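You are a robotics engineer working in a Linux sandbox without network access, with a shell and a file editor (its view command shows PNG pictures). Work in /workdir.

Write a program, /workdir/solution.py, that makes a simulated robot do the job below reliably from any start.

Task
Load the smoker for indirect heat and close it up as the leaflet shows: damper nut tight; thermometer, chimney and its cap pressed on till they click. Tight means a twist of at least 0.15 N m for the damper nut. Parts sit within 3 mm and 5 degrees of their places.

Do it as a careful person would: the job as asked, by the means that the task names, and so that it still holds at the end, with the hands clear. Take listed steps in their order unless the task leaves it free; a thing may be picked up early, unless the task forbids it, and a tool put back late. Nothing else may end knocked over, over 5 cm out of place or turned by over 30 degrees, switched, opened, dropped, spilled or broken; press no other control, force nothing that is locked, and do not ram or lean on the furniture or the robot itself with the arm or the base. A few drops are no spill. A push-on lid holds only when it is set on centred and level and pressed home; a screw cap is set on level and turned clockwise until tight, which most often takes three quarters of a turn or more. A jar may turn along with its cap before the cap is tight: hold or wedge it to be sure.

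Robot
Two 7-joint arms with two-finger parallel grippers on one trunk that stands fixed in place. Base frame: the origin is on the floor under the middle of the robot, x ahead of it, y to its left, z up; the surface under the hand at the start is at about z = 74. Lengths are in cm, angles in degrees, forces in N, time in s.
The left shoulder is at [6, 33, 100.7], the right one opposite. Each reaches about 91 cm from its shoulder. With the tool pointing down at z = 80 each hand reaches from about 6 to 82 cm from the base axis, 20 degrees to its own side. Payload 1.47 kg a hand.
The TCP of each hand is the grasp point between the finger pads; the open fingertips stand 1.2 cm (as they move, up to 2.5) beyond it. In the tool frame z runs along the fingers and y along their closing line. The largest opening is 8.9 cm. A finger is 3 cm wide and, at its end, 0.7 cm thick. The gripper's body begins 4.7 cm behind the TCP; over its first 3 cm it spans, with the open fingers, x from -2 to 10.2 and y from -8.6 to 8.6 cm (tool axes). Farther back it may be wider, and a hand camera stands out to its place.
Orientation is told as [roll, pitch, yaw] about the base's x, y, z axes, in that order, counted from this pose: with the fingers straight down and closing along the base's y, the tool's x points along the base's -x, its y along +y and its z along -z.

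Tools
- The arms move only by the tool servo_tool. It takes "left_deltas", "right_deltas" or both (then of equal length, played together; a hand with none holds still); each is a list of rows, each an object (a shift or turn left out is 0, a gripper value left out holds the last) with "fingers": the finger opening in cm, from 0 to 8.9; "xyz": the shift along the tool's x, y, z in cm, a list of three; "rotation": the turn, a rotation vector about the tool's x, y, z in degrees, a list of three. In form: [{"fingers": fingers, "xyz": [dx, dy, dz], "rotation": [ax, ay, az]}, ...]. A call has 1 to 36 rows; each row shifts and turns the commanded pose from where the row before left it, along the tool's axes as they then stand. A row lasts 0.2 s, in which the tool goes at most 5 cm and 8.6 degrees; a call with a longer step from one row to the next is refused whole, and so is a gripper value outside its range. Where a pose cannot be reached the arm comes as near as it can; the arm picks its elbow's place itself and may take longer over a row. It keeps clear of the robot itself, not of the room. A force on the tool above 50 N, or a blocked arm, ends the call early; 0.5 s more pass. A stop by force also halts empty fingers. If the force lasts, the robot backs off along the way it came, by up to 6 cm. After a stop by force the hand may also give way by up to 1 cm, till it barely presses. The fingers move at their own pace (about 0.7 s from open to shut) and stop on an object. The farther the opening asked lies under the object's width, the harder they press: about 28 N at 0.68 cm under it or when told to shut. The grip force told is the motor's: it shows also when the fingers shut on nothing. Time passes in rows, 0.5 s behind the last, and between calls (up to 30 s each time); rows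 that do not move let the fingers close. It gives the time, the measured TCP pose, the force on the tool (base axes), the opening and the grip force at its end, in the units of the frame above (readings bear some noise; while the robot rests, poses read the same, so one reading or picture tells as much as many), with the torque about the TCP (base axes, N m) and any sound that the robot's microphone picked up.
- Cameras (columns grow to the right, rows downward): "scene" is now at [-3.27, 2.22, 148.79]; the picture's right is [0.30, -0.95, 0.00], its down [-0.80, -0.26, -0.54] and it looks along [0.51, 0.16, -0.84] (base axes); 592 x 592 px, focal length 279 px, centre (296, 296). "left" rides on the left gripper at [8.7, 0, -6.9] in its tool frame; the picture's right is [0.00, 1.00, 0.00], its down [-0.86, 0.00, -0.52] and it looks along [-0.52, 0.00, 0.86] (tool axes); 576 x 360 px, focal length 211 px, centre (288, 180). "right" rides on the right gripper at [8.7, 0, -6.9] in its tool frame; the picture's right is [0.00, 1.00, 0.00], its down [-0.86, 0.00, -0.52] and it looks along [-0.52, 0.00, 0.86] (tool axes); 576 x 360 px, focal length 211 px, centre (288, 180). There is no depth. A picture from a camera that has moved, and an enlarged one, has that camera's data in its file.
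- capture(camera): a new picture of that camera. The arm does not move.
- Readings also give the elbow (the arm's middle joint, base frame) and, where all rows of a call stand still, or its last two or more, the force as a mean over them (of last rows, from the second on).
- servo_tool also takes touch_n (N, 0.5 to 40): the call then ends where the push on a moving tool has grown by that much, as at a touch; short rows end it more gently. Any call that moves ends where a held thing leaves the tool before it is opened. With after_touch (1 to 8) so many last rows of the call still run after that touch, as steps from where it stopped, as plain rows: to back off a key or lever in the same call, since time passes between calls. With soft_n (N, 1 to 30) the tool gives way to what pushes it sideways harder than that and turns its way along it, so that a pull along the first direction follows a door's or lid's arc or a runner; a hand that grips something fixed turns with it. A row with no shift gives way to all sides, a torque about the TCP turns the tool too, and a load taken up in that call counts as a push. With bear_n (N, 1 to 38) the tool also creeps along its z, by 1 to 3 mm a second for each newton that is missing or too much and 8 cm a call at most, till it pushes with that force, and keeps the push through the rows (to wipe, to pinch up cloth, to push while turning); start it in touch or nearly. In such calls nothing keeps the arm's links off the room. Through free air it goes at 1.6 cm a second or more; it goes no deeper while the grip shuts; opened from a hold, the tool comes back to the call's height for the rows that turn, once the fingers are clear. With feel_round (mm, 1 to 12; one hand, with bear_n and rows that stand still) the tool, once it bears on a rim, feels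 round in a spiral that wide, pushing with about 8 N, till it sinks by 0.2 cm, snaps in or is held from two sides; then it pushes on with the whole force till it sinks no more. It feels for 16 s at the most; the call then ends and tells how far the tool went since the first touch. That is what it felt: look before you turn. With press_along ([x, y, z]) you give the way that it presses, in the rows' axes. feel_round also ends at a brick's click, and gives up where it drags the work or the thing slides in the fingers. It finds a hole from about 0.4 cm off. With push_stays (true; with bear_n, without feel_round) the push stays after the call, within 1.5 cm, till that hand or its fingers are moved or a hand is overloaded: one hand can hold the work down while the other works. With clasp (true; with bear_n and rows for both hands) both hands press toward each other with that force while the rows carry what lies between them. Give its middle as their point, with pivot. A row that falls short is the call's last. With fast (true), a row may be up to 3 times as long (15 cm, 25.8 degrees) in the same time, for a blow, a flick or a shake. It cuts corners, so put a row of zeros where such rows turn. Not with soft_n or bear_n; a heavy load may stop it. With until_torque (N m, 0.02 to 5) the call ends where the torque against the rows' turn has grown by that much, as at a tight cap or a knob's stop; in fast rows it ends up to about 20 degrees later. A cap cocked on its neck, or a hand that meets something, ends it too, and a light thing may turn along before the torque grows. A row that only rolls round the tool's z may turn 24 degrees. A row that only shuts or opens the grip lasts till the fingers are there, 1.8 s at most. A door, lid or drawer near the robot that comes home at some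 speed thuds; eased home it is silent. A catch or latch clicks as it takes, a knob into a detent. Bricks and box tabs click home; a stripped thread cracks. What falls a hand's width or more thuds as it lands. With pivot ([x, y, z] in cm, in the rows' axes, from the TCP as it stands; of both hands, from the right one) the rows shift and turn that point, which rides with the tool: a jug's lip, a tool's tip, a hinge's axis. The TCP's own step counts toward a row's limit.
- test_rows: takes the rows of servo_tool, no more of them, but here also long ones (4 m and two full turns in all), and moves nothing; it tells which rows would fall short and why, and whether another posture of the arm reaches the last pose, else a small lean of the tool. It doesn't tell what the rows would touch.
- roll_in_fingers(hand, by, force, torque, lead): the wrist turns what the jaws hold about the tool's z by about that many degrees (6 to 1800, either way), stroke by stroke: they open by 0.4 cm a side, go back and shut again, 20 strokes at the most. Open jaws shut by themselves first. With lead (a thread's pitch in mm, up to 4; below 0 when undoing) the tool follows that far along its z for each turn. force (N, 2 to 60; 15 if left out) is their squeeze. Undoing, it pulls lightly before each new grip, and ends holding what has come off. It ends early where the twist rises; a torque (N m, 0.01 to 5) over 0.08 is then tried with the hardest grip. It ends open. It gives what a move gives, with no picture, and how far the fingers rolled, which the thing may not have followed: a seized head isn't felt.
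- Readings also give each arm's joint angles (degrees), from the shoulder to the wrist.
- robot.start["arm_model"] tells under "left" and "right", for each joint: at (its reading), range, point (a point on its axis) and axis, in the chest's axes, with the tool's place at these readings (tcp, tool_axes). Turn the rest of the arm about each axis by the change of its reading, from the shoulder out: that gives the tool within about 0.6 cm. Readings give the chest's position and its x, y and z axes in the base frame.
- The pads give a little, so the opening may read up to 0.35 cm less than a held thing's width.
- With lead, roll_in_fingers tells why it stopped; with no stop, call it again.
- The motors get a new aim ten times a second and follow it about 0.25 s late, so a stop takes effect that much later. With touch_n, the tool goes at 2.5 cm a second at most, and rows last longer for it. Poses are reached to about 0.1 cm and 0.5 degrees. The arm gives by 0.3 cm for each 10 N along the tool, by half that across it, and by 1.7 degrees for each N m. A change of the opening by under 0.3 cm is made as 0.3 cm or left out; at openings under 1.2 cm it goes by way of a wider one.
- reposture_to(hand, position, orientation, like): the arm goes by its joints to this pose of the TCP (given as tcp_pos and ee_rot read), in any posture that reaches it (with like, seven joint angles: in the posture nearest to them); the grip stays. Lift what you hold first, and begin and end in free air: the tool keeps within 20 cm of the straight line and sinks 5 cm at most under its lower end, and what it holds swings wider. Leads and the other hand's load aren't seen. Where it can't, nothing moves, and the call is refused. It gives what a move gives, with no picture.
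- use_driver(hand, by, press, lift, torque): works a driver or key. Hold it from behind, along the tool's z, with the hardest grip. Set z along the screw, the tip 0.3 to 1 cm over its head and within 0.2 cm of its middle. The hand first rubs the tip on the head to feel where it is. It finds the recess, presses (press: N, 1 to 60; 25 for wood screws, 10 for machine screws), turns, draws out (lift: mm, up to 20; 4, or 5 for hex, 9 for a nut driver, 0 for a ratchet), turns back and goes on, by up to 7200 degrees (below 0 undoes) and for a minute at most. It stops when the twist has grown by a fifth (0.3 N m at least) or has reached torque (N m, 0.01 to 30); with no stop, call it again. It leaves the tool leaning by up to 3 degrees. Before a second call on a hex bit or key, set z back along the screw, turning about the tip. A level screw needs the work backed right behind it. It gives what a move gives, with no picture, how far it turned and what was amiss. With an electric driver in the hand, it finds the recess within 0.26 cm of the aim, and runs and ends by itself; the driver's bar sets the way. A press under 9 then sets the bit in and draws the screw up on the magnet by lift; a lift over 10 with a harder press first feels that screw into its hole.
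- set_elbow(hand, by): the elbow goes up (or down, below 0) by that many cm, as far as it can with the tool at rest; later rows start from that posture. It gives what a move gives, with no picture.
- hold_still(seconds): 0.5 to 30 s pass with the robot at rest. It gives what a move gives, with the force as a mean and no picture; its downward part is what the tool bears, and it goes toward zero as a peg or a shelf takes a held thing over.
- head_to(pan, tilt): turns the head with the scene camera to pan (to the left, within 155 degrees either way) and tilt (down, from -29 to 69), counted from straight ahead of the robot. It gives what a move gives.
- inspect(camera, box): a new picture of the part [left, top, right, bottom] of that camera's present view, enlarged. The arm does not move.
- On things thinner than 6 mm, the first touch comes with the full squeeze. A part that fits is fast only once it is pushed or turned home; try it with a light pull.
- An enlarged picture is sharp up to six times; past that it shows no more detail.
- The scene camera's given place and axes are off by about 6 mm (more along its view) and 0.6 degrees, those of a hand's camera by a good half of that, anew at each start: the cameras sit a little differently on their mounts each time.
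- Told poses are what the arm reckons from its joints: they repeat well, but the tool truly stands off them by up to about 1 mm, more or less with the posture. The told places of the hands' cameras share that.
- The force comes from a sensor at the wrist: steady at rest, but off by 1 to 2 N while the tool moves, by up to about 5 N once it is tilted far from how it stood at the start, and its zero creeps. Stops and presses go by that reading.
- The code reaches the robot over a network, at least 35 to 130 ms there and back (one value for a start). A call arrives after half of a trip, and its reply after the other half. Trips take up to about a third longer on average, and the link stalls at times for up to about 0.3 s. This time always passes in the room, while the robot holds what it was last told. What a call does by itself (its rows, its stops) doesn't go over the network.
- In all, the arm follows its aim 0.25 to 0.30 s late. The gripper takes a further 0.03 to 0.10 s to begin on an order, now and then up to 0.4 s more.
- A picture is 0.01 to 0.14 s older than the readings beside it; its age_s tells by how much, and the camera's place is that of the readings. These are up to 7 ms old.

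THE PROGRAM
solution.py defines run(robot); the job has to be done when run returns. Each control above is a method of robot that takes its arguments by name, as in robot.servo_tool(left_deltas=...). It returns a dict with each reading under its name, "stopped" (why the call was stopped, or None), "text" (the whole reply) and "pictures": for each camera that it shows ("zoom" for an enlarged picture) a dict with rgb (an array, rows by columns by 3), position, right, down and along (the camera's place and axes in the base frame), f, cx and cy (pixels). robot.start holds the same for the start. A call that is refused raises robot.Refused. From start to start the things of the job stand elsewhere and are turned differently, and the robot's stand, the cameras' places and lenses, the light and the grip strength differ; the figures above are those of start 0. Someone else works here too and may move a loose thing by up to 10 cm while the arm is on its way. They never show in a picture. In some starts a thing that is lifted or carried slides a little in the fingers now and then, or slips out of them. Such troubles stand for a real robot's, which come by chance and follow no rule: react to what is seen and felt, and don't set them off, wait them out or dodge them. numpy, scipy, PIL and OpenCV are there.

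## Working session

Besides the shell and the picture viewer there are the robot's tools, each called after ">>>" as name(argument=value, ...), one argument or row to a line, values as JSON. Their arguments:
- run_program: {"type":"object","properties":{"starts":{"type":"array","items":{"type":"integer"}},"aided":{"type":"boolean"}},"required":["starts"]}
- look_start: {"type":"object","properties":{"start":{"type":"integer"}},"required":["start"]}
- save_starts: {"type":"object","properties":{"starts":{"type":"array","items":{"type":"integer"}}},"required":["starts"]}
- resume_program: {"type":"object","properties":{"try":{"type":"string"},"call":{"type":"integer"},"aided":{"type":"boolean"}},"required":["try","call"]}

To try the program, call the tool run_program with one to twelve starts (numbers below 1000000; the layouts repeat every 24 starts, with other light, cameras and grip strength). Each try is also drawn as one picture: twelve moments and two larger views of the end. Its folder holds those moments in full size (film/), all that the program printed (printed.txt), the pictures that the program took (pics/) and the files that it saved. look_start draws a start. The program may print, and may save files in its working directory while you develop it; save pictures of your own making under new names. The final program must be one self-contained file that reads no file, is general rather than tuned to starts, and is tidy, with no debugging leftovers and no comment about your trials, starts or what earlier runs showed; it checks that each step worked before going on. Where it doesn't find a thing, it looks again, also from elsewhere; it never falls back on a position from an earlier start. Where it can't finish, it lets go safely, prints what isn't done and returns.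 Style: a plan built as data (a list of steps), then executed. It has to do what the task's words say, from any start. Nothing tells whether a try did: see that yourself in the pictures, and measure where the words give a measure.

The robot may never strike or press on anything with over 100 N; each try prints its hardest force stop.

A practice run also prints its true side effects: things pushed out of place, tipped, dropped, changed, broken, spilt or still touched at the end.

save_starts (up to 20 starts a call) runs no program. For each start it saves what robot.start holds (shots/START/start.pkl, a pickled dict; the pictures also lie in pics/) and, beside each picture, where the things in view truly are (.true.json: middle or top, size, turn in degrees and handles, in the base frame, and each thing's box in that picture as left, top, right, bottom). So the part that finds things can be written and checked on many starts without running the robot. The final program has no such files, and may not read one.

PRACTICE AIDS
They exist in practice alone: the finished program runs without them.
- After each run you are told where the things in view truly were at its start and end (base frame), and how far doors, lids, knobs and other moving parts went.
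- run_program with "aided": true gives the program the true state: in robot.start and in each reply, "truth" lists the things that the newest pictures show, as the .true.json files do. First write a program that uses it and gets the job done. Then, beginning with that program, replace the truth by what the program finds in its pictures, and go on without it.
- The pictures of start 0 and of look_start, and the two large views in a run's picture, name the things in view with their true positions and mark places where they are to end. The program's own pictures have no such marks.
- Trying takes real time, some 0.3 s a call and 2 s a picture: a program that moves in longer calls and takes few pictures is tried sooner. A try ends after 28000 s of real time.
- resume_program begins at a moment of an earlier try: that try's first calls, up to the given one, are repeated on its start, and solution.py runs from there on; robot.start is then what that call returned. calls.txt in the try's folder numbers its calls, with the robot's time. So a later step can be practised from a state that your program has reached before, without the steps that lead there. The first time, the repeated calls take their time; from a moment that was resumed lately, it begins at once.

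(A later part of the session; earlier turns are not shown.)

```bash
cd /workdir; cat src/10_geometry* ; cat dev/hook.py dev/e1.py dev/e3.py
```

```text
# ---------------------------------------------------------------------------------------- geometry

def frame(x=0.0, y=0.0, z=0.0, yaw=0.0):
    c, s = np.cos(np.radians(yaw)), np.sin(np.radians(yaw))
    return np.array([[c, -s, 0, x], [s, c, 0, y], [0, 0, 1, z], [0, 0, 0, 1.0]])


def turn(x=0.0, y=0.0, z=0.0):
    """The pose turned by a rotation vector."""
    pose = np.eye(4)
    pose[:3, :3] = cv2.Rodrigues(np.radians([x, y, z]))[0]
    return pose


def twist(motion):
    """The pose of a shift and a rotation vector; the inverse of motion_of."""
    return frame(*motion[:3]) @ turn(*motion[3:])


def motion_of(pose):
    return np.r_[pose[:3, 3], Rotation.from_matrix(pose[:3, :3]).as_rotvec(degrees=True)]


def inverse(pose):
    return np.linalg.inv(pose)


def apply(pose, points):
    return np.asarray(points) @ pose[:3, :3].T + pose[:3, 3]


def raised(pose, by):
    return frame(z=by) @ pose


def length(vectors):
    return np.linalg.norm(vectors, axis=-1)


def unit(vectors):
    return vectors / (length(vectors)[..., None] + 1e-12)


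def angle_between(a, b):
    return np.degrees(np.arccos(np.clip(np.sum(unit(a) * unit(b), axis=-1), -1, 1)))


def yaw_of(pose):
    return np.degrees(np.arctan2(pose[..., 1, 0] - pose[..., 0, 1], pose[..., 0, 0] + pose[..., 1, 1]))


def tilt_of(pose):
    return np.degrees(np.arccos(np.clip(pose[..., 2, 2], -1, 1)))


def gap(a, b):
    """The distance and the angle between two poses."""
    motion = motion_of(inverse(a) @ b)
    return length(motion[:3]), length(motion[3:])


def between(a, b, share):
    motion = motion_of(inverse(a) @ b)
    return a @ twist(share * motion)


def slide(pose, goal, point):
    """The motion in the level plane that comes nearest to taking a body, about a point of it, from a pose to a goal."""
    return frame(*apply(goal, point)[:2], 0, yaw_of(goal @ inverse(pose))) @ frame(*-apply(pose, point)[:2])


def spread_out(poses, points):
    """The points as they stand at each of the poses, as arrays of x, y and z."""
    return np.moveaxis(poses[:, :3, :3].astype(np.float32) @ points.T.astype(np.float32)
                       + poses[:, :3, 3:].astype(np.float32), 1, 0)


def block(x0, x1, y0, y1, z0, z1):
    return np.array(list(product((x0, x1), (y0, y1), (z0, z1))), float)


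def circle(radius, z, x=0.0, y=0.0, sides=32):
    a = np.arange(sides) * 2 * np.pi / sides
    return np.c_[x + radius * np.cos(a), y + radius * np.sin(a), np.full(sides, z)]


def cylinder(radius, z0, z1, x=0.0, y=0.0, sides=32):
    return np.vstack([circle(radius, z, x, y, sides) for z in (z0, z1)])


def oblong(half_x, half_y, z, radius=0.0):
    """A level rectangle with rounded corners, as a closed line."""
    arc = np.linspace(0, 90, 7) if radius else np.array([45.0])
    a = np.radians(np.concatenate([arc + 90 * k for k in range(4)]))
    sx, sy = np.repeat([1, -1, -1, 1], len(arc)), np.repeat([1, 1, -1, -1], len(arc))
    return np.c_[sx * (half_x - radius) + radius * np.cos(a),
                 sy * (half_y - radius) + radius * np.sin(a), np.full(len(a), z)]


def rod(start, end, radius):
    axis = unit(np.subtract(end, start, dtype=float))
    across = unit(np.cross(axis, (0, 0, 1) if abs(axis[2]) < 0.9 else (1, 0, 0)))
    ring = circle(radius, 0, sides=12) @ np.array([across, np.cross(axis, across), axis])
    return np.vstack([ring + start, ring + end])


def walls(section):
    """Four mitred walls round a rectangle, from the (half x, half y, z) corners of their section."""
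    return [np.array([[x * (s if end else t), y * (t if end else s), z] for x, y, z in section for t in BOTH])
            for s in BOTH for end in (True, False)]


def lump(half_x, half_y, half_z, round_up, round_about):
    """A superellipsoid that stands on z = 0."""
    def power(t, e):
        return np.sign(t) * np.abs(t) ** e
    u, v = np.meshgrid(np.radians(np.arange(0, 360, 15)), np.radians(np.arange(-80, 81, 20)))
    girth = power(np.cos(v), round_up)
    return np.stack([half_x * girth * power(np.cos(u), round_about), half_y * girth * power(np.sin(u), round_about),
                     half_z * (1 + power(np.sin(v), round_up))], axis=-1).reshape(-1, 3)


def skin(solid, spacing):
    """Points all over the surface of a convex solid."""
    points = []
    for a, b, c in solid[ConvexHull(solid).simplices]:
        n = int(max(length(b - a), length(c - a), length(c - b)) / spacing * 1.5) + 1
        i, j = np.triu_indices(n + 1)
        points.append(a + np.outer(i / n, b - a) + np.outer((j - i) / n, c - a))
    points = np.vstack([solid] + points)
    return points[np.unique(np.round(points / spacing), axis=0, return_index=True)[1]]


class Shape:
    """Convex solids, with closed lines (marks) on their level faces where holes and dials show."""

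    CREASE = np.cos(np.radians(38))

    def __init__(self, solids, marks=(), spacing=0.3):
        self.solids = solids
        self.corners = np.vstack(solids)
        self.middle = (self.corners.min(0) + self.corners.max(0)) / 2
        self.radius = length(self.corners - self.middle).max()
        self.balls = np.array([[*s.mean(0), length(s - s.mean(0)).max()] for s in solids])
        self.planes, edges = [], []
        for solid in solids:
            hull = ConvexHull(solid)
            faces = hull.equations
            self.planes.append(faces[np.unique(faces.round(4), axis=0, return_index=True)[1]])
            for i, corner in product(range(len(faces)), range(3)):
                j = hull.neighbors[i, corner]
                if j > i and faces[i, :3] @ faces[j, :3] < 0.99995:
                    edges.append((*solid[np.delete(hull.simplices[i], corner)], faces[i, :3], faces[j, :3]))
        for mark in marks:
            facing = (0, 0, 1.0 if mark[0, 2] > 0 else -1.0)
            edges += [(a, b, facing, facing) for a, b in zip(mark, np.roll(mark, 1, axis=0))]
        a, b, face_a, face_b = np.array(edges).transpose(1, 0, 2)
        counts = np.maximum(np.round(length(b - a) / spacing), 1).astype(int)
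        edge = np.repeat(np.arange(len(a)), counts)
        share = np.concatenate([(np.arange(n) + 0.5) / n for n in counts])[:, None]
        self.points = a[edge] * (1 - share) + b[edge] * share
        self.along, self.span = unit(b - a)[edge], (length(b - a) / counts)[edge]
        self.face_a, self.face_b = face_a[edge], face_b[edge]
        bend = np.sum(self.face_a * self.face_b, axis=1)
        self.sharp = (bend < self.CREASE) | (bend == 1)

    def hides(self, points, eye):
        """Which of the points this shape hides from the eye."""
        hidden = np.zeros(len(points), bool)
        rays, to_balls = eye - points, self.balls[None, :, :3] - points[:, None]
        share = np.clip(np.einsum("psk,pk->ps", to_balls, rays) / np.sum(rays ** 2, axis=1)[:, None], 0, 1)
        near = length(to_balls - share[..., None] * rays[:, None]) < self.balls[:, 3]
        for planes, close in zip(self.planes, near.T):
            index = np.flatnonzero(close & ~hidden)
            if len(index):
                a = points[index] @ planes[:, :3].T + planes[:, 3] + 0.02
                b = planes[:, :3] @ eye + planes[:, 3] + 0.02
                crossing = a / (a - b + 1e-12)
                enter = np.where(a > 0, np.where(b >= 0, 9, crossing), 0).max(1)
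                leave = np.where((a <= 0) & (b > 0), crossing, 1).min(1)
                hidden[index] = enter < leave
        return hidden

    def outline(self, eye):
        """The edge points that show from the eye, their directions and the length each stands for."""
        rays = eye - self.points
        front_a, front_b = np.sum(rays * self.face_a, axis=1) > 0, np.sum(rays * self.face_b, axis=1) > 0
        index = np.flatnonzero((front_a != front_b) | (self.sharp & front_a & front_b))
        index = index[~self.hides(self.points[index], eye)]
        grazing = unit(np.cross(self.face_a[index] + self.face_b[index], rays[index]))
        along = np.where(self.sharp[index, None], self.along[index], grazing)
        seen_length = np.abs(np.sum(self.along[index] * np.cross(unit(np.cross(rays[index], along)),
                                                                  unit(rays[index])), axis=1))
        return self.points[index], along, self.span[index] * seen_length

    @cached_property
    def hull(self):
        return self.corners[ConvexHull(self.corners).vertices]

    @cached_property
    def hull_planes(self):
        return ConvexHull(self.hull).equations

    @cached_property
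    def surface(self):
        return np.vstack([skin(solid, max(0.4, self.radius / 12)) for solid in self.solids])
# ---- dev hook (never in the final file)
import sys, pickle, time, traceback, os
np.set_printoptions(precision=2,suppress=True,linewidth=200)
NAMES={'smoker firebox':FIREBOX,'charcoal basket':BASKET,'charcoal briquette':BRIQUETTE,'hickory stick':STICK,'heat baffle':BAFFLE,'drip pan':PAN,'cooking grate':GRATE,'peppered brisket piece':MEAT,'smoker lid':LID,'vent damper':DAMPER,'grease cup':CUP,'damper nut':NUT,'lid thermometer':THERMOMETER,'chimney pipe':PIPE,'chimney cap':CAP,'fittings board':BOARD}
class Dev: n=0; v=0; job=None; truth=None; depth=0; t=0
LAST={}
def watch():
    held=[a.load.kind for a in Dev.job.arms if a.load] if Dev.job else []
    for x in Dev.truth:
        k=NAMES.get(x['name']); c=np.array(x['centre']); old=LAST.setdefault(x['name'],[]); most={BRIQUETTE:6,STICK:2}.get(k,1)
        if not k: continue
        d=[length(c-o) for o in old]
        if k in held or Dev.job and any(t.kind is k and t.base and length(t.middle-c)<1.5 for t in Dev.job.things) and len(old)==most==1 and min(d)>3: LAST[x['name']]=[]
        elif len(old)<most and min(d,default=9)>1: old.append(c)
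        elif d and min(d)>0.35:
            seen=[np.array(y['centre']) for y in Dev.truth if y['name']==x['name']]
            i=min(range(len(old)),key=lambda i:d[i]+99*any(length(old[i]-q)<.35 for q in seen))
            print(f"  TRUTH moved {x['name']} {old[i]} -> {c} tilt {x['tilt']} call {Dev.n}"); old[i]=c
class Spy:
    def __init__(s,r): s._r=r; s.start=r.start; s.Refused=r.Refused
    def __getattr__(s,name):
        f=getattr(s._r,name)
        def g(**k):
            r=f(**k); Dev.n+=1; Dev.t=r.get('time_s',Dev.t)
            if r.get('truth'):
                Dev.truth=r['truth']; watch()
            if name=='test_rows':
                if 'short' in r['text']: print('   test:',r['text'][:260])
            elif name not in('capture','inspect'):
                h=k.get('hand') or ('left' if 'left_deltas' in k else 'right'); rows=k.get(h+'_deltas',[])
                opt={a:(np.round(b,2).tolist() if a=='press_along' else b) for a,b in k.items() if not a.endswith('deltas') and a not in('hand','press_along')}
                ex=[l for l in r['text'].split('\n') if not l.startswith(('left_','right_','chest','head','time_s','stopped','stops so','truth')) and 'joints allow' not in l]
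                st=(r['stopped'] or '').replace('the force on the tool changed by as much as was asked; the commanded pose now lies on the row\'s line, as far along as the tool got','TOUCH').replace('stopped in ','')
                print(f"   c{Dev.n} {Dev.t:.0f}s {h[0]} {name if name!='servo_tool' else len(rows)} {opt or ''} p{r[h+'_tcp_pos']} r{r[h+'_ee_rot']} F{r[h+'_contact_force']} T{r[h+'_ft_torque']} w{r[h+'_grip_width']} g{r[h+'_gripper_force']} J{np.round(r[h+'_joint angles']).astype(int).tolist()} e{r[h+'_elbow'][2]:.0f} {st} {ex or ''}".replace(', ',','))
            return r
        return g
_View=View.__init__
def vinit(s,picture,camera,opening):
    _View(s,picture,camera,opening); Dev.v+=1; s.id=Dev.v; s.path=os.path.abspath(f'v{Dev.v:03d}.pkl')
    j=Dev.job; hand=[a.name for a in j.arms if a.camera is camera][0]
    pickle.dump(dict(picture={k:(cv2.imencode('.png',v)[1] if k=='rgb' else v) for k,v in picture.items()},hand=hand,shift=camera.shift,offset=camera.offset,opening=opening,things=[(t.kind.name,t.pose) for t in j.things],truth=Dev.truth,call=Dev.n),open(f'v{Dev.v:03d}.pkl','wb'))
View.__init__=vinit
def truth_of(t):
    c=[x for x in Dev.truth or [] if NAMES.get(x['name']) is t.kind]
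    if not c: return ''
    x=min(c,key=lambda x:length(np.array(x['centre'])-t.middle)); m=t.middle-([0,0,1.25] if t.kind is FIREBOX else 0)
    return f" | truth d{m-np.array(x['centre'])} yaw {x['yaw']} tilt {x['tilt']}"
_fit=fit
def fit(things,views,*a,**k):
    if Dev.depth or len(things)!=1 or not views: return _fit(things,views,*a,**k)
    t=things[0]; m0=t.middle; p0=t.pose; _fit(things,views,*a,**k)
    print(f"  fit v{','.join(str(v.id) for v in views)} {t.kind.name} sup {t.support:.2f} at{t.middle} yaw {yaw_of(t.pose):.1f} tilt {tilt_of(t.pose):.1f} d{t.middle-m0} r{motion_of(t.pose@inverse(p0))[3:].round(1)}{truth_of(t)}")
    with open('fits.pkl','ab') as f: pickle.dump(([v.id for v in views],t.kind.name,p0,t.pose,t.support),f)
def quiet(name,after):
    f=globals()[name]
    def g(*a,**k):
        Dev.depth+=1; t0=time.process_time()
        try: r=f(*a,**k)
        finally: Dev.depth-=1
        after(r,a,time.process_time()-t0); return r
    globals()[name]=g
def tell(t): return f"{t.kind.name} {t.middle} yaw {yaw_of(t.pose):.0f} tilt {tilt_of(t.pose):.0f} sup {t.support:.2f}"
quiet('search',lambda r,a,dt:print(f'  search {len(a[0])} least {a[-1]} {dt:.1f}s:','; '.join(tell(t) for t in r)))
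def pf(r,a,dt):
    print(f'  freely v{[v.id for v in a[1]]} {dt:.1f}s',tell(a[0]),truth_of(a[0]))
    with open('fits.pkl','ab') as f: pickle.dump(([v.id for v in a[1]],a[0].kind.name,a[0].pose,a[0].pose,a[0].support),f)
quiet('pose_freely',pf)
_choose=Handler.choose
def choose(s,parts,goals,mt):
    t0=time.process_time(); r=_choose(s,parts,goals,mt); part=r.part if r else parts[0]
    print(f'  choose {time.process_time()-t0:.1f}s',tell(part),r and f"{r.arm.name} cost {r.cost:.2f} open {r.opening:.1f} drop {r.drop:.2f} tilts {tilt_of(part.pose@r.grip@DOWN):.0f}/{tilt_of(r.goal@r.carry@DOWN):.0f}/{tilt_of(r.goal):.0f} tip{apply(r.grip,[0,0,fingertip(r.hold.width)])} to {r.goal[:3,3]}"); return r
_check=Handler.check_load
def check(s,arm,view):
    t=arm.load; m=t.kind.shape.middle; p0=arm.load_pose; Dev.depth+=1; b=support_of(t,visible_edges(t,[view],s.scene.things))
    try: _check(s,arm,view)
    finally: Dev.depth-=1
    c=[x for x in Dev.truth or [] if NAMES.get(x['name']) is t.kind]; tr=''
    if c:
        x=min(c,key=lambda x:length(np.array(x['centre'])-t.middle)); tr=f" | true{apply(inverse(view.tool),x['centre'])} tilt {x['tilt']} (est {tilt_of(t.pose):.0f})"
    print(f"  load v{view.id} {t.kind.name} at{apply(arm.load_pose,m)} s{b:.2f} {f'SLID d{apply(arm.load_pose,m)-apply(p0,m)} r{motion_of(arm.load_pose@inverse(p0))[3:].round(1)}' if p0 is not arm.load_pose else ''}{tr}")
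Handler.check_load=check
Handler.choose=choose
_refit=Scene.refit
def refit(s,t,views,*a,**k):
    m0=t.middle; Dev.depth+=1
    try: r=_refit(s,t,views,*a,**k)
    finally: Dev.depth-=1
    print(f"  refit v{','.join(str(v.id) for v in views)} {t.kind.name} {'' if r else 'GONE '}s{t.support:.2f} n{len(t.views)} at{t.middle} yaw {yaw_of(t.pose):.1f} tilt {tilt_of(t.pose):.1f} d{t.middle-m0}{truth_of(t)}"); return r
Scene.refit=refit
_init=Job.__init__
def init(s,*a): _init(s,*a); Dev.job=s.scene; Dev.J=s
Job.__init__=init
def state(job):
    I=job.scene.inventory
    return dict(things=[(t.kind.name,t.pose,t.support,I.index(t.base) if t.base else None,t.found,[getattr(v,'path',None) for v in t.views]) for t in I],cams=[(a.camera.shift,a.camera.offset,a.camera.certainty) for a in job.scene.arms],done={PLAN.index(s):I.index(t) if t else None for s,t in job.done.items()},home=[I.index(t) for t in job.home],leeway=job.leeway,call=Dev.n,v=Dev.v)
_attempt=Job.attempt
def attempt(s,step):
    i=PLAN.index(step); n=s.tries[step]+1
    print(f'== step {i} {step} call {Dev.n} t {Dev.t} real {time.time()-Dev.t0:.0f}'); pickle.dump(state(s),open(f"state{i}{'' if n==1 else '_%d'%n}.pkl",'wb'))
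    return _attempt(s,step)
Job.attempt=attempt
_verify=Put.measure
def verify(step,s,part,*a,**k):
    try: return _verify(step,s,part,*a,**k)
    finally:
        c=[x for x in Dev.truth or [] if NAMES.get(x['name']) is part.kind]; b=[x for x in Dev.truth or [] if NAMES.get(x['name']) is step.onto]
        if c and b:
            x=min(c,key=lambda x:length(np.array(x['centre'])-part.middle)); B=[t for t in s.scene.inventory if t.kind is step.onto][0]
            P=nearest_turn(B.kind,frame(*b[0]['centre'][:2],b[0]['foot_top_z'][0],b[0]['yaw']),B.pose)@frame(-B.kind.shape.middle[0])
            d=apply(inverse(P),x['centre'])-step.place-[0,0,x['size'][2]/2]
            print(f"  TRUE offset {part.kind.name} {d} yaw {(x['yaw']-b[0]['yaw']+45)%90-45:.0f} tilt {x['tilt']}")
Put.measure=verify
def restore(robot,path):
    st=pickle.load(open(path,'rb'))
    s0=pickle.load(open(os.path.dirname(path)+'/start0.pkl','rb')); pickle.dump(s0,open('start0.pkl','wb'))
    now=robot._r.hold_still(seconds=.5); robot.start={**s0,**{k:v for k,v in now.items() if k!='pictures'}}
    job=Job(robot,PLAN); sc=job.scene; I=sc.inventory; seen={}
    for a,c in zip(sc.arms,st['cams']): a.camera.shift,a.camera.offset,a.camera.certainty=c
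    def view(p):
        if p not in seen:
            d=pickle.load(open(p,'rb')); d['picture']['rgb']=cv2.imdecode(d['picture']['rgb'],1); v=seen[p]=View.__new__(View); _View(v,d['picture'],sc.arms[d['hand']=='right'].camera,d['opening']); v.id=-int(p[-7:-4]); v.path=p
        return seen[p]
    for t,x in zip(I,st['things']): t.pose,t.support,t.base,t.found,t.views=x[1],x[2],None if x[3] is None else I[x[3]],x[4],[view(p) for p in x[5]]
    job.done={PLAN[i]:None if j is None else I[j] for i,j in st['done'].items()}; job.home={I[j] for j in st['home']}; job.leeway=st['leeway']
    Dev.n=st['call']+1; return job
_run=run
def run(robot):
    sys.stdout=open('log.txt','w',buffering=1); Dev.t0=time.time(); robot=Spy(robot)
    if 'arm_model' in robot.start: pickle.dump({k:({h:{a:b for a,b in p.items() if a!='rgb'} for h,p in v.items()} if k=='pictures' else v) for k,v in robot.start.items()},open('start0.pkl','wb'))
    try: globals().get('experiment',_run)(robot)
    except Exception: traceback.print_exc(file=sys.stdout)
    print('END calls',Dev.n,'t',Dev.t,'real',round(time.time()-Dev.t0))
ATTEMPTS=4
ATTEMPTS=2
START=int(os.getcwd().split('start')[-1][:6].strip('/')) if 'start' in os.getcwd() else -1
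def true_of(t):
    c=[x for x in Dev.truth if NAMES.get(x['name']) is t.kind]
    x=min(c,key=lambda x:length(np.array(x['centre'])-t.middle)); return np.array([*x['centre'][:2],x['yaw']])
def drag(job,part,by,force,opening=0):
    sc=job.scene; bas=job.the(BASKET); arm=job.handler.touch_top(part,opening)
    arm.look(); a,b=true_of(part),true_of(bas); p0=arm.pose
    shift=bas.pose[:3,:3]@[*by,0]
    if force: arm.bear_down(force,seconds=.6)
    rows=rows_through(arm.pose,pace(arm.pose,[frame(*shift)@arm.pose],.1,2))
    arm.servo(rows+[{}],**(dict(bear_n=force,press_along=(-arm.pose[2,:3]).tolist()) if force else {})); moved=(arm.pose-p0)[:3,3]
    arm.move(raised(arm.pose,1),step=.5); arm.move(sc.hover_over(arm,arm.pose,7),step=2)
    v=arm.look(); R=bas.pose[:2,:2]; a2,b2=true_of(part),true_of(bas)
    print('DRAG',by,'F',force,'open',opening,'tilt %.0f'%tilt_of(p0@DOWN),'tool',moved[:2]@R,'part',(a2-a)[:2]@R,(a2-a)[2],'basket',(b2-b)[:2]@R,(b2-b)[2])
    sc.relocate(part,frame(*(a2[:2]-part.middle[:2]))@part.pose); sc.relocate(bas,frame(*(b2-b)[:2])@bas.pose)
def experiment(robot):
    print(os.getcwd(),START)
    job=Job(robot,PLAN); job.attempt(PLAN[0])
    if START in (28,32):
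        Put.offset0=Put.offset; Put.offset=lambda s,j,p:tuple(np.minimum(Put.offset0(s,j,p),(.39,5)))
        for s in PLAN[1:8]: job.attempt(s)
        for k,(i,by,f,o) in enumerate([(2,(.3,0),0,0),(7,(0,-.3),2,0),(3,(0,.3),5,0),(6,(.3,0),10,0),(5,(.3,0),3,2.5),(4,(0,.3),3,2.5),(2,(-.4,0),3,0),(7,(0,.4),3,3)]):
            try:
                part=job.done[PLAN[i]]; off=apply(inverse(PLAN[i].goal(job)),part.middle)[:2]; by=np.abs(by)*np.where(off>0,-1,1)
                drag(job,part,by,f,o)
            except (Setback,KeyError) as e: print('drag',e)
    else:
        job.done.update({s:None for s in PLAN[1:15]+PLAN[21:24]})
        if START==25: print('drawn',job.make_room(),job.the(FIREBOX).pose[:3,3])
        job.work()
    job.retire()
```

```bash
cd /workdir; cat src/30_vision*
```

```text
# ------------------------------------------------------------------------------------------ vision

class Camera:
    """A hand camera. Its offset from the told place is learnt from the pictures."""

    def __init__(self, shift=(0, 0, 0)):
        self.shift = shift            # how far its told place lies from the one that the tool's reading gives
        self.offset = np.zeros(6)
        self.certainty = np.diag(np.power([0.2, 0.2, 0.4, 0.35, 0.35, 0.35], -2))

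    def learn_from_fingers(self, views):
        """Places the camera by the outline of the open fingers."""
        for reach in (0.8, 0.5, 0.3, 0.15, 0.1):
            rows, misses, weights = [], [], []
            for view in views:
                points, along = finger_edges(view.opening)
                points = apply(view.tool, points)
                scan = Scan(view, points, along @ view.tool[:3, :3].T, reach)
                miss, strength = scan.nearest()
                rows.append(view.mount_rows(points, scan.sight))
                misses.append(miss)
                weights.append(strength * 140 / len(views))
            step, normal = solve(*map(np.concatenate, (rows, misses, weights)), 0.4 * reach, self.certainty, self.offset)
            self.offset = self.offset + step
        self.certainty = normal


def solve(rows, misses, weights, widths, prior, moved):
    """A least-squares step that ignores misses far beyond their widths, and its normal matrix."""
    step = np.zeros(len(prior))
    for _ in range(6):
        trusted = rows.T * weights / (1 + ((misses + rows @ step) / widths) ** 2) ** 2
        normal = trusted @ rows + prior
        step = -np.linalg.solve(normal, trusted @ misses + prior @ moved)
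    return step, normal


class View:
    """One picture of a hand camera, with the pose of the tool that carried it."""

    def __init__(self, picture, camera, opening):
        axes = Rotation.from_matrix(np.array([picture[k] for k in ("right", "down", "along")]).T)
        self.told = frame(*np.subtract(picture["position"], camera.shift))
        self.told[:3, :3] = axes.as_matrix()
        self.camera, self.opening, self.tool = camera, opening, self.told @ inverse(CAMERA_MOUNT)
        self.focal, self.centre = picture["f"], np.array([picture["cx"], picture["cy"]]) - 0.5
        self.image = np.sqrt(picture["rgb"].astype(np.float32)) * 16
        self.size = np.array(self.image.shape[1::-1])
        self.blind = self.cover([apply(self.tool, solid) for solid in finger_solids(opening) + [PALM]], 0.1)

    @property
    def pose(self):
        return self.told @ twist(self.camera.offset)

    @property
    def eye(self):
        return self.pose[:3, 3]

    def project(self, points):
        local = apply(inverse(self.pose), points)
        depth = np.maximum(local[..., 2], 0.3)
        return self.focal * local[..., :2] / depth[..., None] + self.centre, depth

    def cover(self, solids, margin):
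        """A mask of the pixels that convex solids take up."""
        mask = np.zeros(self.size[::-1], np.uint8)
        for solid in solids:
            pixels, depth = self.project(solid)
            if depth.max() > 1:
                rim = cv2.convexHull(np.clip(pixels, -2e4, 2e4).round().astype(np.int32))
                cv2.fillConvexPoly(mask, rim, 1)
                cv2.polylines(mask, [rim], True, 1, int(2 * margin * self.focal / np.median(depth)) + 1)
        return mask

    def shows(self, points, blind=None):
        """Which points lie in the picture and clear of the gripper."""
        pixels, depth = self.project(points)
        inside = np.all((pixels > 3) & (pixels < self.size - 4), axis=-1) & (depth > 2)
        u, v = np.where(inside[..., None], pixels, 0).round().astype(int).T
        return inside & ((self.blind if blind is None else blind)[v, u] == 0)

    def sample(self, pixels):
        pixels = pixels.astype(np.float32)
        return cv2.remap(self.image, pixels[..., 0], pixels[..., 1], cv2.INTER_LINEAR, borderMode=cv2.BORDER_REPLICATE)

    @cached_property
    def white(self):
        """The colour of the bench top: the commonest of the pale colours at the height of the table."""
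        spots = np.array(list(product(np.arange(24, 86, 1.5), np.arange(-35, 60, 1.5), [TABLE])))
        spots = spots[self.shows(spots)]
        if len(spots) < 20:
            return np.full(3, 190, np.float32)
        tones = np.log(self.sample(self.project(spots)[0][None])[0] + 1)
        pale = tones[(np.ptp(tones, axis=1) < 0.2) & (tones[:, 1] > np.percentile(tones[:, 1], 80) - 0.25)]
        return np.exp(np.median(pale if len(pale) > 5 else tones, axis=0))

    def tones(self, colours):
        """Log brightness, log red/green and log blue/green of colours against the bench top."""
        level = 2 * np.log((colours + 8) / (self.white + 8))
        return np.stack([level[..., 1], level[..., 0] - level[..., 1], level[..., 2] - level[..., 1]], axis=-1)

    def tones_at(self, points):
        points = points[self.shows(points)]
        return self.tones(self.sample(self.project(points)[0][None])[0]) if len(points) else np.zeros((0, 3))

    @cached_property
    def grain(self):
        """The size of gradient that is no more than noise."""
        return float(np.median(np.abs(cv2.Sobel(self.image[..., 1], cv2.CV_32F, 1, 0)))) / 8

    def mount_rows(self, points, sight):
        """How the points' distances from their planes of sight change with the camera's offset."""
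        axes = self.pose[:3, :3]
        return -np.c_[sight @ axes, np.radians(np.cross(points - self.eye, sight)) @ axes]


class Scan:
    """What a view shows across model edges, up to reach to either side of them."""

    def __init__(self, view, points, along, reach):
        self.sight = unit(np.cross(points - view.eye, along))
        pixels, depth = view.project(points)
        tangent = unit(view.project(points + 0.01 * along)[0] - pixels)
        normal = np.c_[-tangent[:, 1], tangent[:, 0]]
        per_cm = np.sum((view.project(points + 0.01 * self.sight)[0] - pixels) * normal, axis=1) / 0.01
        pixel = np.median(depth) / view.focal
        scale = max(1.0, 0.03 / pixel)
        self.blur = np.hypot(0.6 * pixel, 0.04)
        self.pitch = 0.5 * scale / per_cm                  # cm along the normal of the plane of sight per sample
        self.span = max(2 * reach / pixel / scale, 3)
        self.steps = np.arange(-int(self.span) - 9, int(self.span) + 10)
        grid = pixels[:, None, None] + scale * (0.5 * self.steps[:, None, None] * normal[:, None, None]
                                                + np.arange(-2, 3)[:, None] * tangent[:, None, None])
        strips = view.sample(grid.reshape(len(points), -1, 2)).reshape(len(points), -1, 5, 3)
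        self.slope = slope = 2 * length(gaussian_filter1d(strips.mean(2), 1.8, axis=1, order=1))
        drift = length(strips[:, :, 3:].mean(2) - strips[:, :, :2].mean(2)) / 3
        crisp = np.maximum(slope - np.minimum(np.roll(slope, 6, 1), np.roll(slope, -6, 1)), 0) ** 2
        peak = (slope > np.roll(slope, 1, 1)) & (slope >= np.roll(slope, -1, 1)) & (np.abs(self.steps) <= self.span)
        self.strength = peak * crisp / (crisp + (1 + 1.5 * view.grain) ** 2 + 2 * drift ** 2)

    def nearest(self):
        """How far each point lies from the likeliest edge across it, and how clear that edge is."""
        merit = self.strength * self.slope ** 0.2 * np.exp(-1.4 * (self.steps / self.span) ** 2)
        rows, best = np.arange(len(merit)), np.clip(merit.argmax(1), 1, len(self.steps) - 2)
        before, top, after = (self.slope[rows, best + k] for k in (-1, 0, 1))
        between = 0.5 * np.clip((before - after) / (before - 2 * top + after - 1e-9), -1, 1)
        return -(self.steps[best] + between) * self.pitch, self.strength[rows, best]

    def votes(self, shifts, width):
        """How clear an edge each point would lie on after each of the shifts (one column for each)."""
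        sigma = max(width, self.blur) / np.median(np.abs(self.pitch))
        spread = self.strength.copy()
        for k in range(1, int(2 * sigma) + 2):
            fall = np.exp(-0.5 * (k / sigma) ** 2)
            spread = np.maximum(spread, fall * np.maximum(np.roll(self.strength, k, 1), np.roll(self.strength, -k, 1)))
        index = np.clip(np.rint(shifts / self.pitch[:, None]).astype(int) - self.steps[0], 0, len(self.steps) - 1)
        return np.take_along_axis(spread, index, axis=1)


def hidden_by(things, points, eye):
    hidden = np.zeros(len(points), bool)
    for thing in things:
        rays, to_middle = eye - points, thing.middle - points
        share = np.clip(np.sum(rays * to_middle, axis=1) / np.sum(rays ** 2, axis=1), 0, 1)
        index = np.flatnonzero((length(to_middle - share[:, None] * rays) < thing.kind.shape.radius) & ~hidden)
        if len(index):
            into = inverse(thing.pose)
            hidden[index] = thing.kind.shape.hides(apply(into, points[index]), apply(into, eye))
    return hidden


def visible_edges(thing, views, others, most=400):
    """For each view that shows the thing: edge points in its own frame, their directions and lengths."""
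    edges, others = {}, [other for other in others if other is not thing]
    for view in views:
        if view.shows(apply(thing.pose, thing.kind.shape.surface)).any():
            points, along, span = thing.trace or thing.kind.shape.outline(apply(inverse(thing.pose), view.eye))
            index = np.flatnonzero(view.shows(apply(thing.pose, points)))
            stride = len(index) // most + 1
            index = index[::stride]
            index = index[~hidden_by(others, apply(thing.pose, points[index]), view.eye)]
            if len(index) > 5:
                edges[view] = points[index], along[index], span[index] * stride
    return edges


ON_TABLE = (2, 2, 0.001, 0.01, 0.01, 20)
ANY_WAY = (1, 1, 1, 15, 15, 20)
DICE = np.random.default_rng(0).uniform(-1, 1, (700, 6)) * np.r_[0, np.ones(699)][:, None]


def scans_of(thing, edges, reach, axes):
    """For each view: its scan of the thing's edges, their lengths, and how a motion shifts each across itself."""
    for view, (points, along, span) in edges.items():
        points = apply(thing.pose, points)
        scan = Scan(view, points, along @ thing.pose[:3, :3].T, reach)
        yield view, scan, span, np.c_[scan.sight @ axes, np.radians(np.cross(points - thing.middle, scan.sight)) @ axes]


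def nudge(thing, motion, axes):
    pivot = frame(*thing.middle)
    thing.pose = pivot @ twist(np.r_[axes @ motion[:3], axes @ motion[3:]]) @ inverse(pivot) @ thing.pose


def vote(thing, edges, spread, reach, axes):
    """The motion, up to reach, that puts most of the thing's edges on edges in the views."""
    scans = list(scans_of(thing, edges, 1.5 * reach, axes))
    scope = np.minimum(1.5 * np.array(spread), np.repeat([reach, np.degrees(reach / thing.kind.shape.radius)], 3))
    motions = DICE * scope
    for width in (reach / 5, 0):
        tally = sum((span / scan.blur) @ scan.votes(rows @ motions.T, width) for _, scan, span, rows in scans)
        ranked = motions[np.argsort(-tally * (1 - 0.01 * np.sum(np.square(motions / spread), axis=1)))]
        motions = np.resize(ranked[:10], DICE.shape) + 0.22 * DICE * scope
    return ranked[0]


def fit(things, views, others=(), spread=ON_TABLE, reach=0.7, axes=np.eye(3), calibrate=False, most=400):
    """Moves the things, by up to about reach, till their edges lie on those in the views.

    spread tells how far each may be off, along and about the given axes. With calibrate the
    cameras' offsets are improved too.
    """
    cameras = list(dict.fromkeys(view.camera for view in views)) if calibrate else []
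    prior = block_diag(*[np.diag(np.power(spread, -2.0))] * len(things), *(camera.certainty for camera in cameras))
    moved = np.zeros((len(things) + len(cameras), 6))
    for i, thing in enumerate(things):
        edges = visible_edges(thing, views, others, min(most, 120))
        if edges and not calibrate:
            moved[i] = vote(thing, edges, spread, reach, axes)
            nudge(thing, moved[i], axes)
    edges = [visible_edges(thing, views, others, most) for thing in things]
    for reach in (0.4, 0.3, 0.2, 0.12, 0.08) if calibrate else (0.2, 0.12, 0.08):
        terms = []
        for i, thing in enumerate(things):
            for view, scan, span, own in scans_of(thing, edges[i], reach, axes):
                miss, strength = scan.nearest()
                rows = np.zeros((len(miss), *moved.shape))
                rows[:, i] = own
                if calibrate:
                    points = apply(thing.pose, edges[i][view][0])
                    rows[:, len(things) + cameras.index(view.camera)] = view.mount_rows(points, scan.sight)
                terms.append((rows.reshape(len(miss), -1), miss, strength * span / scan.blur ** 2 / np.sqrt(1 + span.sum() / 10),
                              np.full(len(miss), max(0.35 * reach, 1.3 * scan.blur))))
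        if not terms:
            break
        step, normal = solve(*map(np.concatenate, zip(*terms)), prior, moved.ravel())
        moved += step.reshape(-1, 6)
        for thing, motion in zip(things, step.reshape(-1, 6)):
            nudge(thing, motion, axes)
        for camera, motion in zip(cameras, step.reshape(-1, 6)[len(things):]):
            camera.offset = camera.offset + motion
    for thing, seen in zip(things, edges):
        thing.support = support_of(thing, seen)
    for k, camera in enumerate(cameras, len(things)):
        own = slice(6 * k, 6 * k + 6)
        camera.certainty = inverse(inverse(normal)[own, own] + np.diag(np.repeat([0.01, 0.03], 3) ** 2))


def support_of(thing, edges):
    """The share of the thing's visible edges that the views bear out. A glimpse of it counts for little."""
    found = seen = most = 0.0
    for _, scan, span, _ in scans_of(thing, edges, 0.15, np.eye(3)):
        miss, strength = scan.nearest()
        found += np.sum(span * strength * np.exp(-0.5 * (miss / (1.5 * scan.blur)) ** 2)) / scan.blur
        seen += span.sum() / scan.blur
        most = max(most, span.sum())
    return found / (seen + 1e-9) * min(1.0, most / (2.5 * thing.kind.shape.radius))


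def trace_of(thing, view, others):
    """The thing's edges as a view shows them: each model point is moved onto the edge next to it."""
    edges = visible_edges(Thing(thing.kind, thing.pose), [view], others)
    for _, scan, span, _ in scans_of(thing, edges, 0.2, np.eye(3)):
        (points, along, _), (miss, strength) = edges[view], scan.nearest()
        return points - miss[:, None] * scan.sight @ thing.pose[:3, :3], along, span * strength


def tone_of(thing, views, others=()):
    """The median tone of a thing's upper side in the views."""
    points = apply(thing.pose, thing.kind.shape.middle + 0.8 * (top_points(thing.kind, thing.pose) - thing.kind.shape.middle))
    others = [other for other in others if other is not thing]
    tones = np.vstack([view.tones_at(points[~hidden_by(others, points, view.eye)]) for view in views])
    return np.median(tones, axis=0) if len(tones) else np.zeros(3)


def top_points(kind, pose):
    """Points of the surface that show from above, in the kind's own frame."""
    points = kind.shape.surface
    points = points[~kind.shape.hides(points, apply(inverse(pose), pose[:3, 3] + (0, 0, 500)))]
    return points[::len(points) // 60 + 1]


def tone_match(kind, tones):
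    return 1 / (1 + 0.25 * np.sum(np.square((tones - np.float32(kind.tone)) / np.float32([0.5, 0.12, 0.15])), axis=-1))


class Sweep:
    """The views laid over each other on level planes, where a part's outline shows at its own height."""

    CELL, STEP, TURNS = 0.3, 0.5, 8

    def __init__(self, views, low, high, masked=()):
        self.low = np.array(low, float)
        self.size = tuple(((np.array(high) - low) / self.CELL).astype(int))
        self.views = [(v, 1 - (v.blind | v.cover(masked, 0.2))) for v in views]
        self.levels = {}

    def level(self, z):
        """Edge strength by direction, and tone, on the plane nearest to z."""
        key = round((z - TABLE) / self.STEP)
        if key not in self.levels:
            self.levels[key] = self.merge(TABLE + key * self.STEP)
        return self.levels[key]

    def merge(self, z):
        cells = np.array([[0, self.CELL, self.low[0]], [self.CELL, 0, self.low[1]], [0, 0, z], [0, 0, 1]])
        x, y = np.meshgrid(*(low + self.CELL * np.arange(n, dtype=np.float32) for low, n in zip(self.low, self.size)),
                           indexing="ij")
        total, weights = np.zeros((*self.size, 5), np.float32), np.zeros(self.size, np.float32)
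        for view, free in self.views:
            lens = np.array([[view.focal, 0, view.centre[0]], [0, view.focal, view.centre[1]], [0, 0, 1]])
            warp = lens @ inverse(view.pose)[:3] @ cells
            eye = view.eye
            blurred = cv2.GaussianBlur(view.image, None, max(0.4, 0.4 * self.CELL * view.focal / (eye[2] - z)))
            flat = cv2.warpPerspective(blurred, warp, self.size[::-1], flags=cv2.WARP_INVERSE_MAP | cv2.INTER_LINEAR)
            valid = cv2.warpPerspective(free, warp, self.size[::-1], flags=cv2.WARP_INVERSE_MAP | cv2.INTER_NEAREST)
            ahead = (x - eye[0]) * view.pose[0, 2] + (y - eye[1]) * view.pose[1, 2] + (z - eye[2]) * view.pose[2, 2] > 2
            steep = (eye[2] - z) ** 2 / ((x - eye[0]) ** 2 + (y - eye[1]) ** 2 + (eye[2] - z) ** 2)
            weight = (cv2.erode(valid, None) * ahead * steep ** 2).astype(np.float32)
            dx, dy = cv2.Sobel(flat, cv2.CV_32F, 0, 1) / 8, cv2.Sobel(flat, cv2.CV_32F, 1, 0) / 8
            xx, yy, xy = (cv2.transform(p, np.ones((1, 3))) for p in (dx * dx, dy * dy, dx * dy))
            energy = xx + yy + 15
            total += weight[..., None] * np.dstack([(xx - yy) / energy, 2 * xy / energy, view.tones(flat)])
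            weights += weight
        cos, sin = (cv2.GaussianBlur(total[..., k] / (weights + 0.1), None, 0.7) for k in (0, 1))
        doubled = 2 * np.pi * np.arange(self.TURNS) / self.TURNS
        return ([np.float32(np.cos(a)) * cos + np.float32(np.sin(a)) * sin for a in doubled],
                total[..., 2:] / (weights[..., None] + 1e-6))

    def gather(self, total, plane, point):
        """Adds what the plane holds at an offset from each cell."""
        shifts = np.round(point[:2] / self.CELL).astype(int)
        if np.all(np.abs(shifts) < self.size):
            to = tuple(slice(max(-s, 0), n - max(s, 0)) for s, n in zip(shifts, self.size))
            source = tuple(slice(max(s, 0), n - max(-s, 0)) for s, n in zip(shifts, self.size))
            total[to] += plane[source]

    def candidates(self, kind, rest, count, yaws=None):
        """The likeliest poses of a kind that lies in a rest pose (which holds its height), with their scores."""
        shape = kind.shape
        points, along, span = shape.outline(apply(inverse(rest), apply(rest, shape.middle) + (0, 0, 300)))
        points, along = apply(rest, points), along @ rest[:3, :3].T
        span = span * (np.abs(along[:, 2]) < 0.8)
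        chosen = np.searchsorted(np.cumsum(span), (np.arange(90) + 0.5) / 90 * span.sum())
        points, along = points[chosen], along[chosen]
        tops = apply(rest, shape.middle + 0.7 * (top_points(kind, rest)[::4] - shape.middle))
        height = np.percentile(points[:, 2], 70)
        likeness = tone_match(kind, self.level(height)[1])
        if yaws is None:
            arc = 360 if rest[2, 2] < 0.99 else 360 / kind.fold if kind.fold else 0
            yaws = np.linspace(0, arc, int(arc / min(15, 40 / shape.radius)) + 1, endpoint=False)
        best, best_yaw = np.full(self.size, -1, np.float32), np.zeros(self.size, np.float32)
        for yaw in yaws:
            edges, tones = np.zeros(self.size, np.float32), np.zeros(self.size, np.float32)
            directions = np.arctan2(along[:, 1], along[:, 0]) + np.radians(yaw + 90)
            for point, direction in zip(apply(frame(yaw=yaw), points), directions):
                self.gather(edges, self.level(point[2])[0][round(direction / np.pi * self.TURNS) % self.TURNS], point)
            for point in apply(frame(yaw=yaw), tops):
                self.gather(tones, likeness, point)
            score = (edges / len(points) + 0.05) * tones / len(tops)
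            best_yaw[score > best] = yaw
            np.maximum(best, score, out=best)
        peaks = np.argwhere(best == cv2.dilate(best, np.ones((9, 9), np.uint8)))
        peaks = peaks[np.argsort(-best[tuple(peaks.T)])[:count]]
        return [(best[i, j], frame(*(self.low + self.CELL * np.array([i, j])), 0, best_yaw[i, j]) @ rest) for i, j in peaks]


def find_bench(views):
    """Of the rectangles whose edges the views show, the one that is palest within against without."""
    def paleness(pose, beyond):
        x, y = 32.8 + beyond, 49 + beyond
        line = np.linspace([(-x, -y, 0), (-x, -y, 0), (-x, y, 0)], [(-x, y, 0), (0, -y, 0), (0, y, 0)], 40)
        return tone_match(BENCH, np.vstack([view.tones_at(apply(pose, line.reshape(-1, 3))) for view in views])).mean()

    guesses = Sweep(views, (15, -60), (100, 80)).candidates(BENCH, frame(z=TABLE), 20, [0])
    bench = Thing(BENCH, max(guesses, key=lambda guess: guess[0] * (paleness(guess[1], -1.2) - paleness(guess[1], 1.2)))[1])
    fit([bench], views)
    return bench.pose


def overlap(a, b):
    """The larger share of one thing that lies within the other's hull."""
    if length(a.middle - b.middle) > a.kind.shape.radius + b.kind.shape.radius:
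        return 0.0
    shares = []
    for one, other in ((a, b), (b, a)):
        points, planes = one.kind.shape.surface, other.kind.shape.hull_planes
        points = apply(inverse(other.pose) @ one.pose, points[::len(points) // 150 + 1])
        shares.append(np.mean((points @ planes[:, :3].T + planes[:, 3]).max(1) < -0.1))
    return max(shares)


def best_views(views, point, count):
    """The views that show a point from nearest and steepest."""
    def worth(view):
        ray = view.eye - point
        return view.shows(point + block(-2, 2, -2, 2, 0, 0)).mean() * view.focal * ray[2] / (ray @ ray)
    return sorted(views, key=worth, reverse=True)[:count]


def search(kinds, views, known, low, high, floors, least):
    """Finds things of the listed kinds between the corners low and high, if their merit reaches least.

    floors lists the level surfaces that they may lie on, as (the thing it belongs to, height).
    """
    solid = [t for t in known if all(t is not owner for owner, _ in floors) and t.kind is not BENCH]
    masked = [apply(t.pose, t.kind.shape.hull) for t in solid]
    masked += [apply(t.pose, part) for t in known if t.kind is BENCH
               for part in OVERHANG + BENCH_EDGES + SURROUNDINGS.shape.solids[1:]]
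    sweep, options = Sweep(views, low, high, masked), []
    for kind in dict.fromkeys(kinds):
        guesses = [(score, Thing(kind, pose)) for (owner, height), rest in product(floors, kind.rests)
                   for score, pose in sweep.candidates(kind, raised(rest, height), 20)
                   if lies_over(apply(pose, kind.shape.middle), owner)]
        guesses = [thing for _, thing in sorted(guesses, key=lambda guess: -guess[0])
                   if all(overlap(thing, other) < 0.15 for other in solid)]
        for guess in guesses[:kinds.count(kind) + (2 if kind.shape.radius > 6 else 7)]:
            near = best_views(views, guess.middle, 5)
            options += [weigh(Thing(kind, guess.pose @ mistake), near, known) for mistake in kind.mistakes]
            if any(owner.kind is BOARD and lies_over(guess.middle, owner) for owner, _ in floors):
                options.append(weigh(guess, near, known, ANY_WAY))
    found, missing = [], list(kinds)
    for merit, thing in sorted(options, key=lambda option: -option[0]):
        if merit > least and thing.kind in missing and all(overlap(thing, other) < 0.15 for other in found + solid):
            found.append(thing)
            missing.remove(thing.kind)
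    return found


def weigh(thing, views, known, spread=ON_TABLE):
    """Fits a guess, and returns its merit with it."""
    fit([thing], views, known, spread)
    merit = thing.support * tone_match(thing.kind, tone_of(thing, views, known)) ** 0.5
    if thing.kind.details:
        details = Thing(Kind("details", thing.kind.details), thing.pose)
        merit *= 0.7 + 0.6 * support_of(details, visible_edges(details, views, [*known, thing]))
    return merit * (1 if spread is ON_TABLE else 0.9), thing


def lies_over(point, owner):
    shape = owner.kind.shape
    beyond = np.abs(apply(inverse(owner.pose), point) - shape.middle) - np.ptp(shape.corners, axis=0) / 2
    return np.all(beyond[:2] < ((0, 10) if owner.kind is BENCH else 2))


def straighten(thing):
    """Turns a round thing about its own axis so that its y lies level, as grips on a lying part need it."""
    if thing.kind.fold == 0 and np.hypot(*thing.pose[2, :2]) > 0.05:
        thing.pose = thing.pose @ frame(yaw=np.degrees(np.arctan2(thing.pose[2, 1], thing.pose[2, 0])))


def pose_freely(thing, views, known, heights):
    """Fits a small thing that may lie any way, trying many tilts; a rest on one of the heights is preferred."""
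    kind, options = thing.kind, []
    for tilt in (0, 25, 50, 75, 100, 130, 180):
        for heading in np.arange(0, 360, 45 if 0 < tilt < 180 else 360):
            lean = frame(yaw=heading) @ turn(y=tilt) @ frame(yaw=yaw_of(thing.pose) - heading)
            guess = Thing(kind, frame(*thing.middle) @ lean @ frame(*-kind.shape.middle))
            fit([guess], views, known, ANY_WAY, 0.8, most=80)
            options.append(guess)
    options = sorted(options, key=lambda guess: -guess.support)[:4]
    for guess in options:
        fit([guess], views, known, ANY_WAY, 0.3)
    best = max(options, key=lambda guess: guess.support)
    thing.pose, thing.support = best.pose, 0.93 * best.support
    for guess, flip, rest, height in product(options[:2], kind.flips, kind.rests, heights):
        pose = guess.pose @ flip
        if abs(tilt_of(pose) - tilt_of(rest)) < 12:
            heading = np.degrees(np.arctan2(pose[1, 2], pose[0, 2])) if tilt_of(rest) else yaw_of(pose)
            resting = Thing(kind, frame(*guess.middle[:2], height, heading) @ rest)
            if abs(resting.middle[2] - guess.middle[2]) < 0.5:
                fit([resting], views, known, ON_TABLE, 0.3)
                if resting.support > thing.support:
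                    thing.pose, thing.support = resting.pose, resting.support
    straighten(thing)
```

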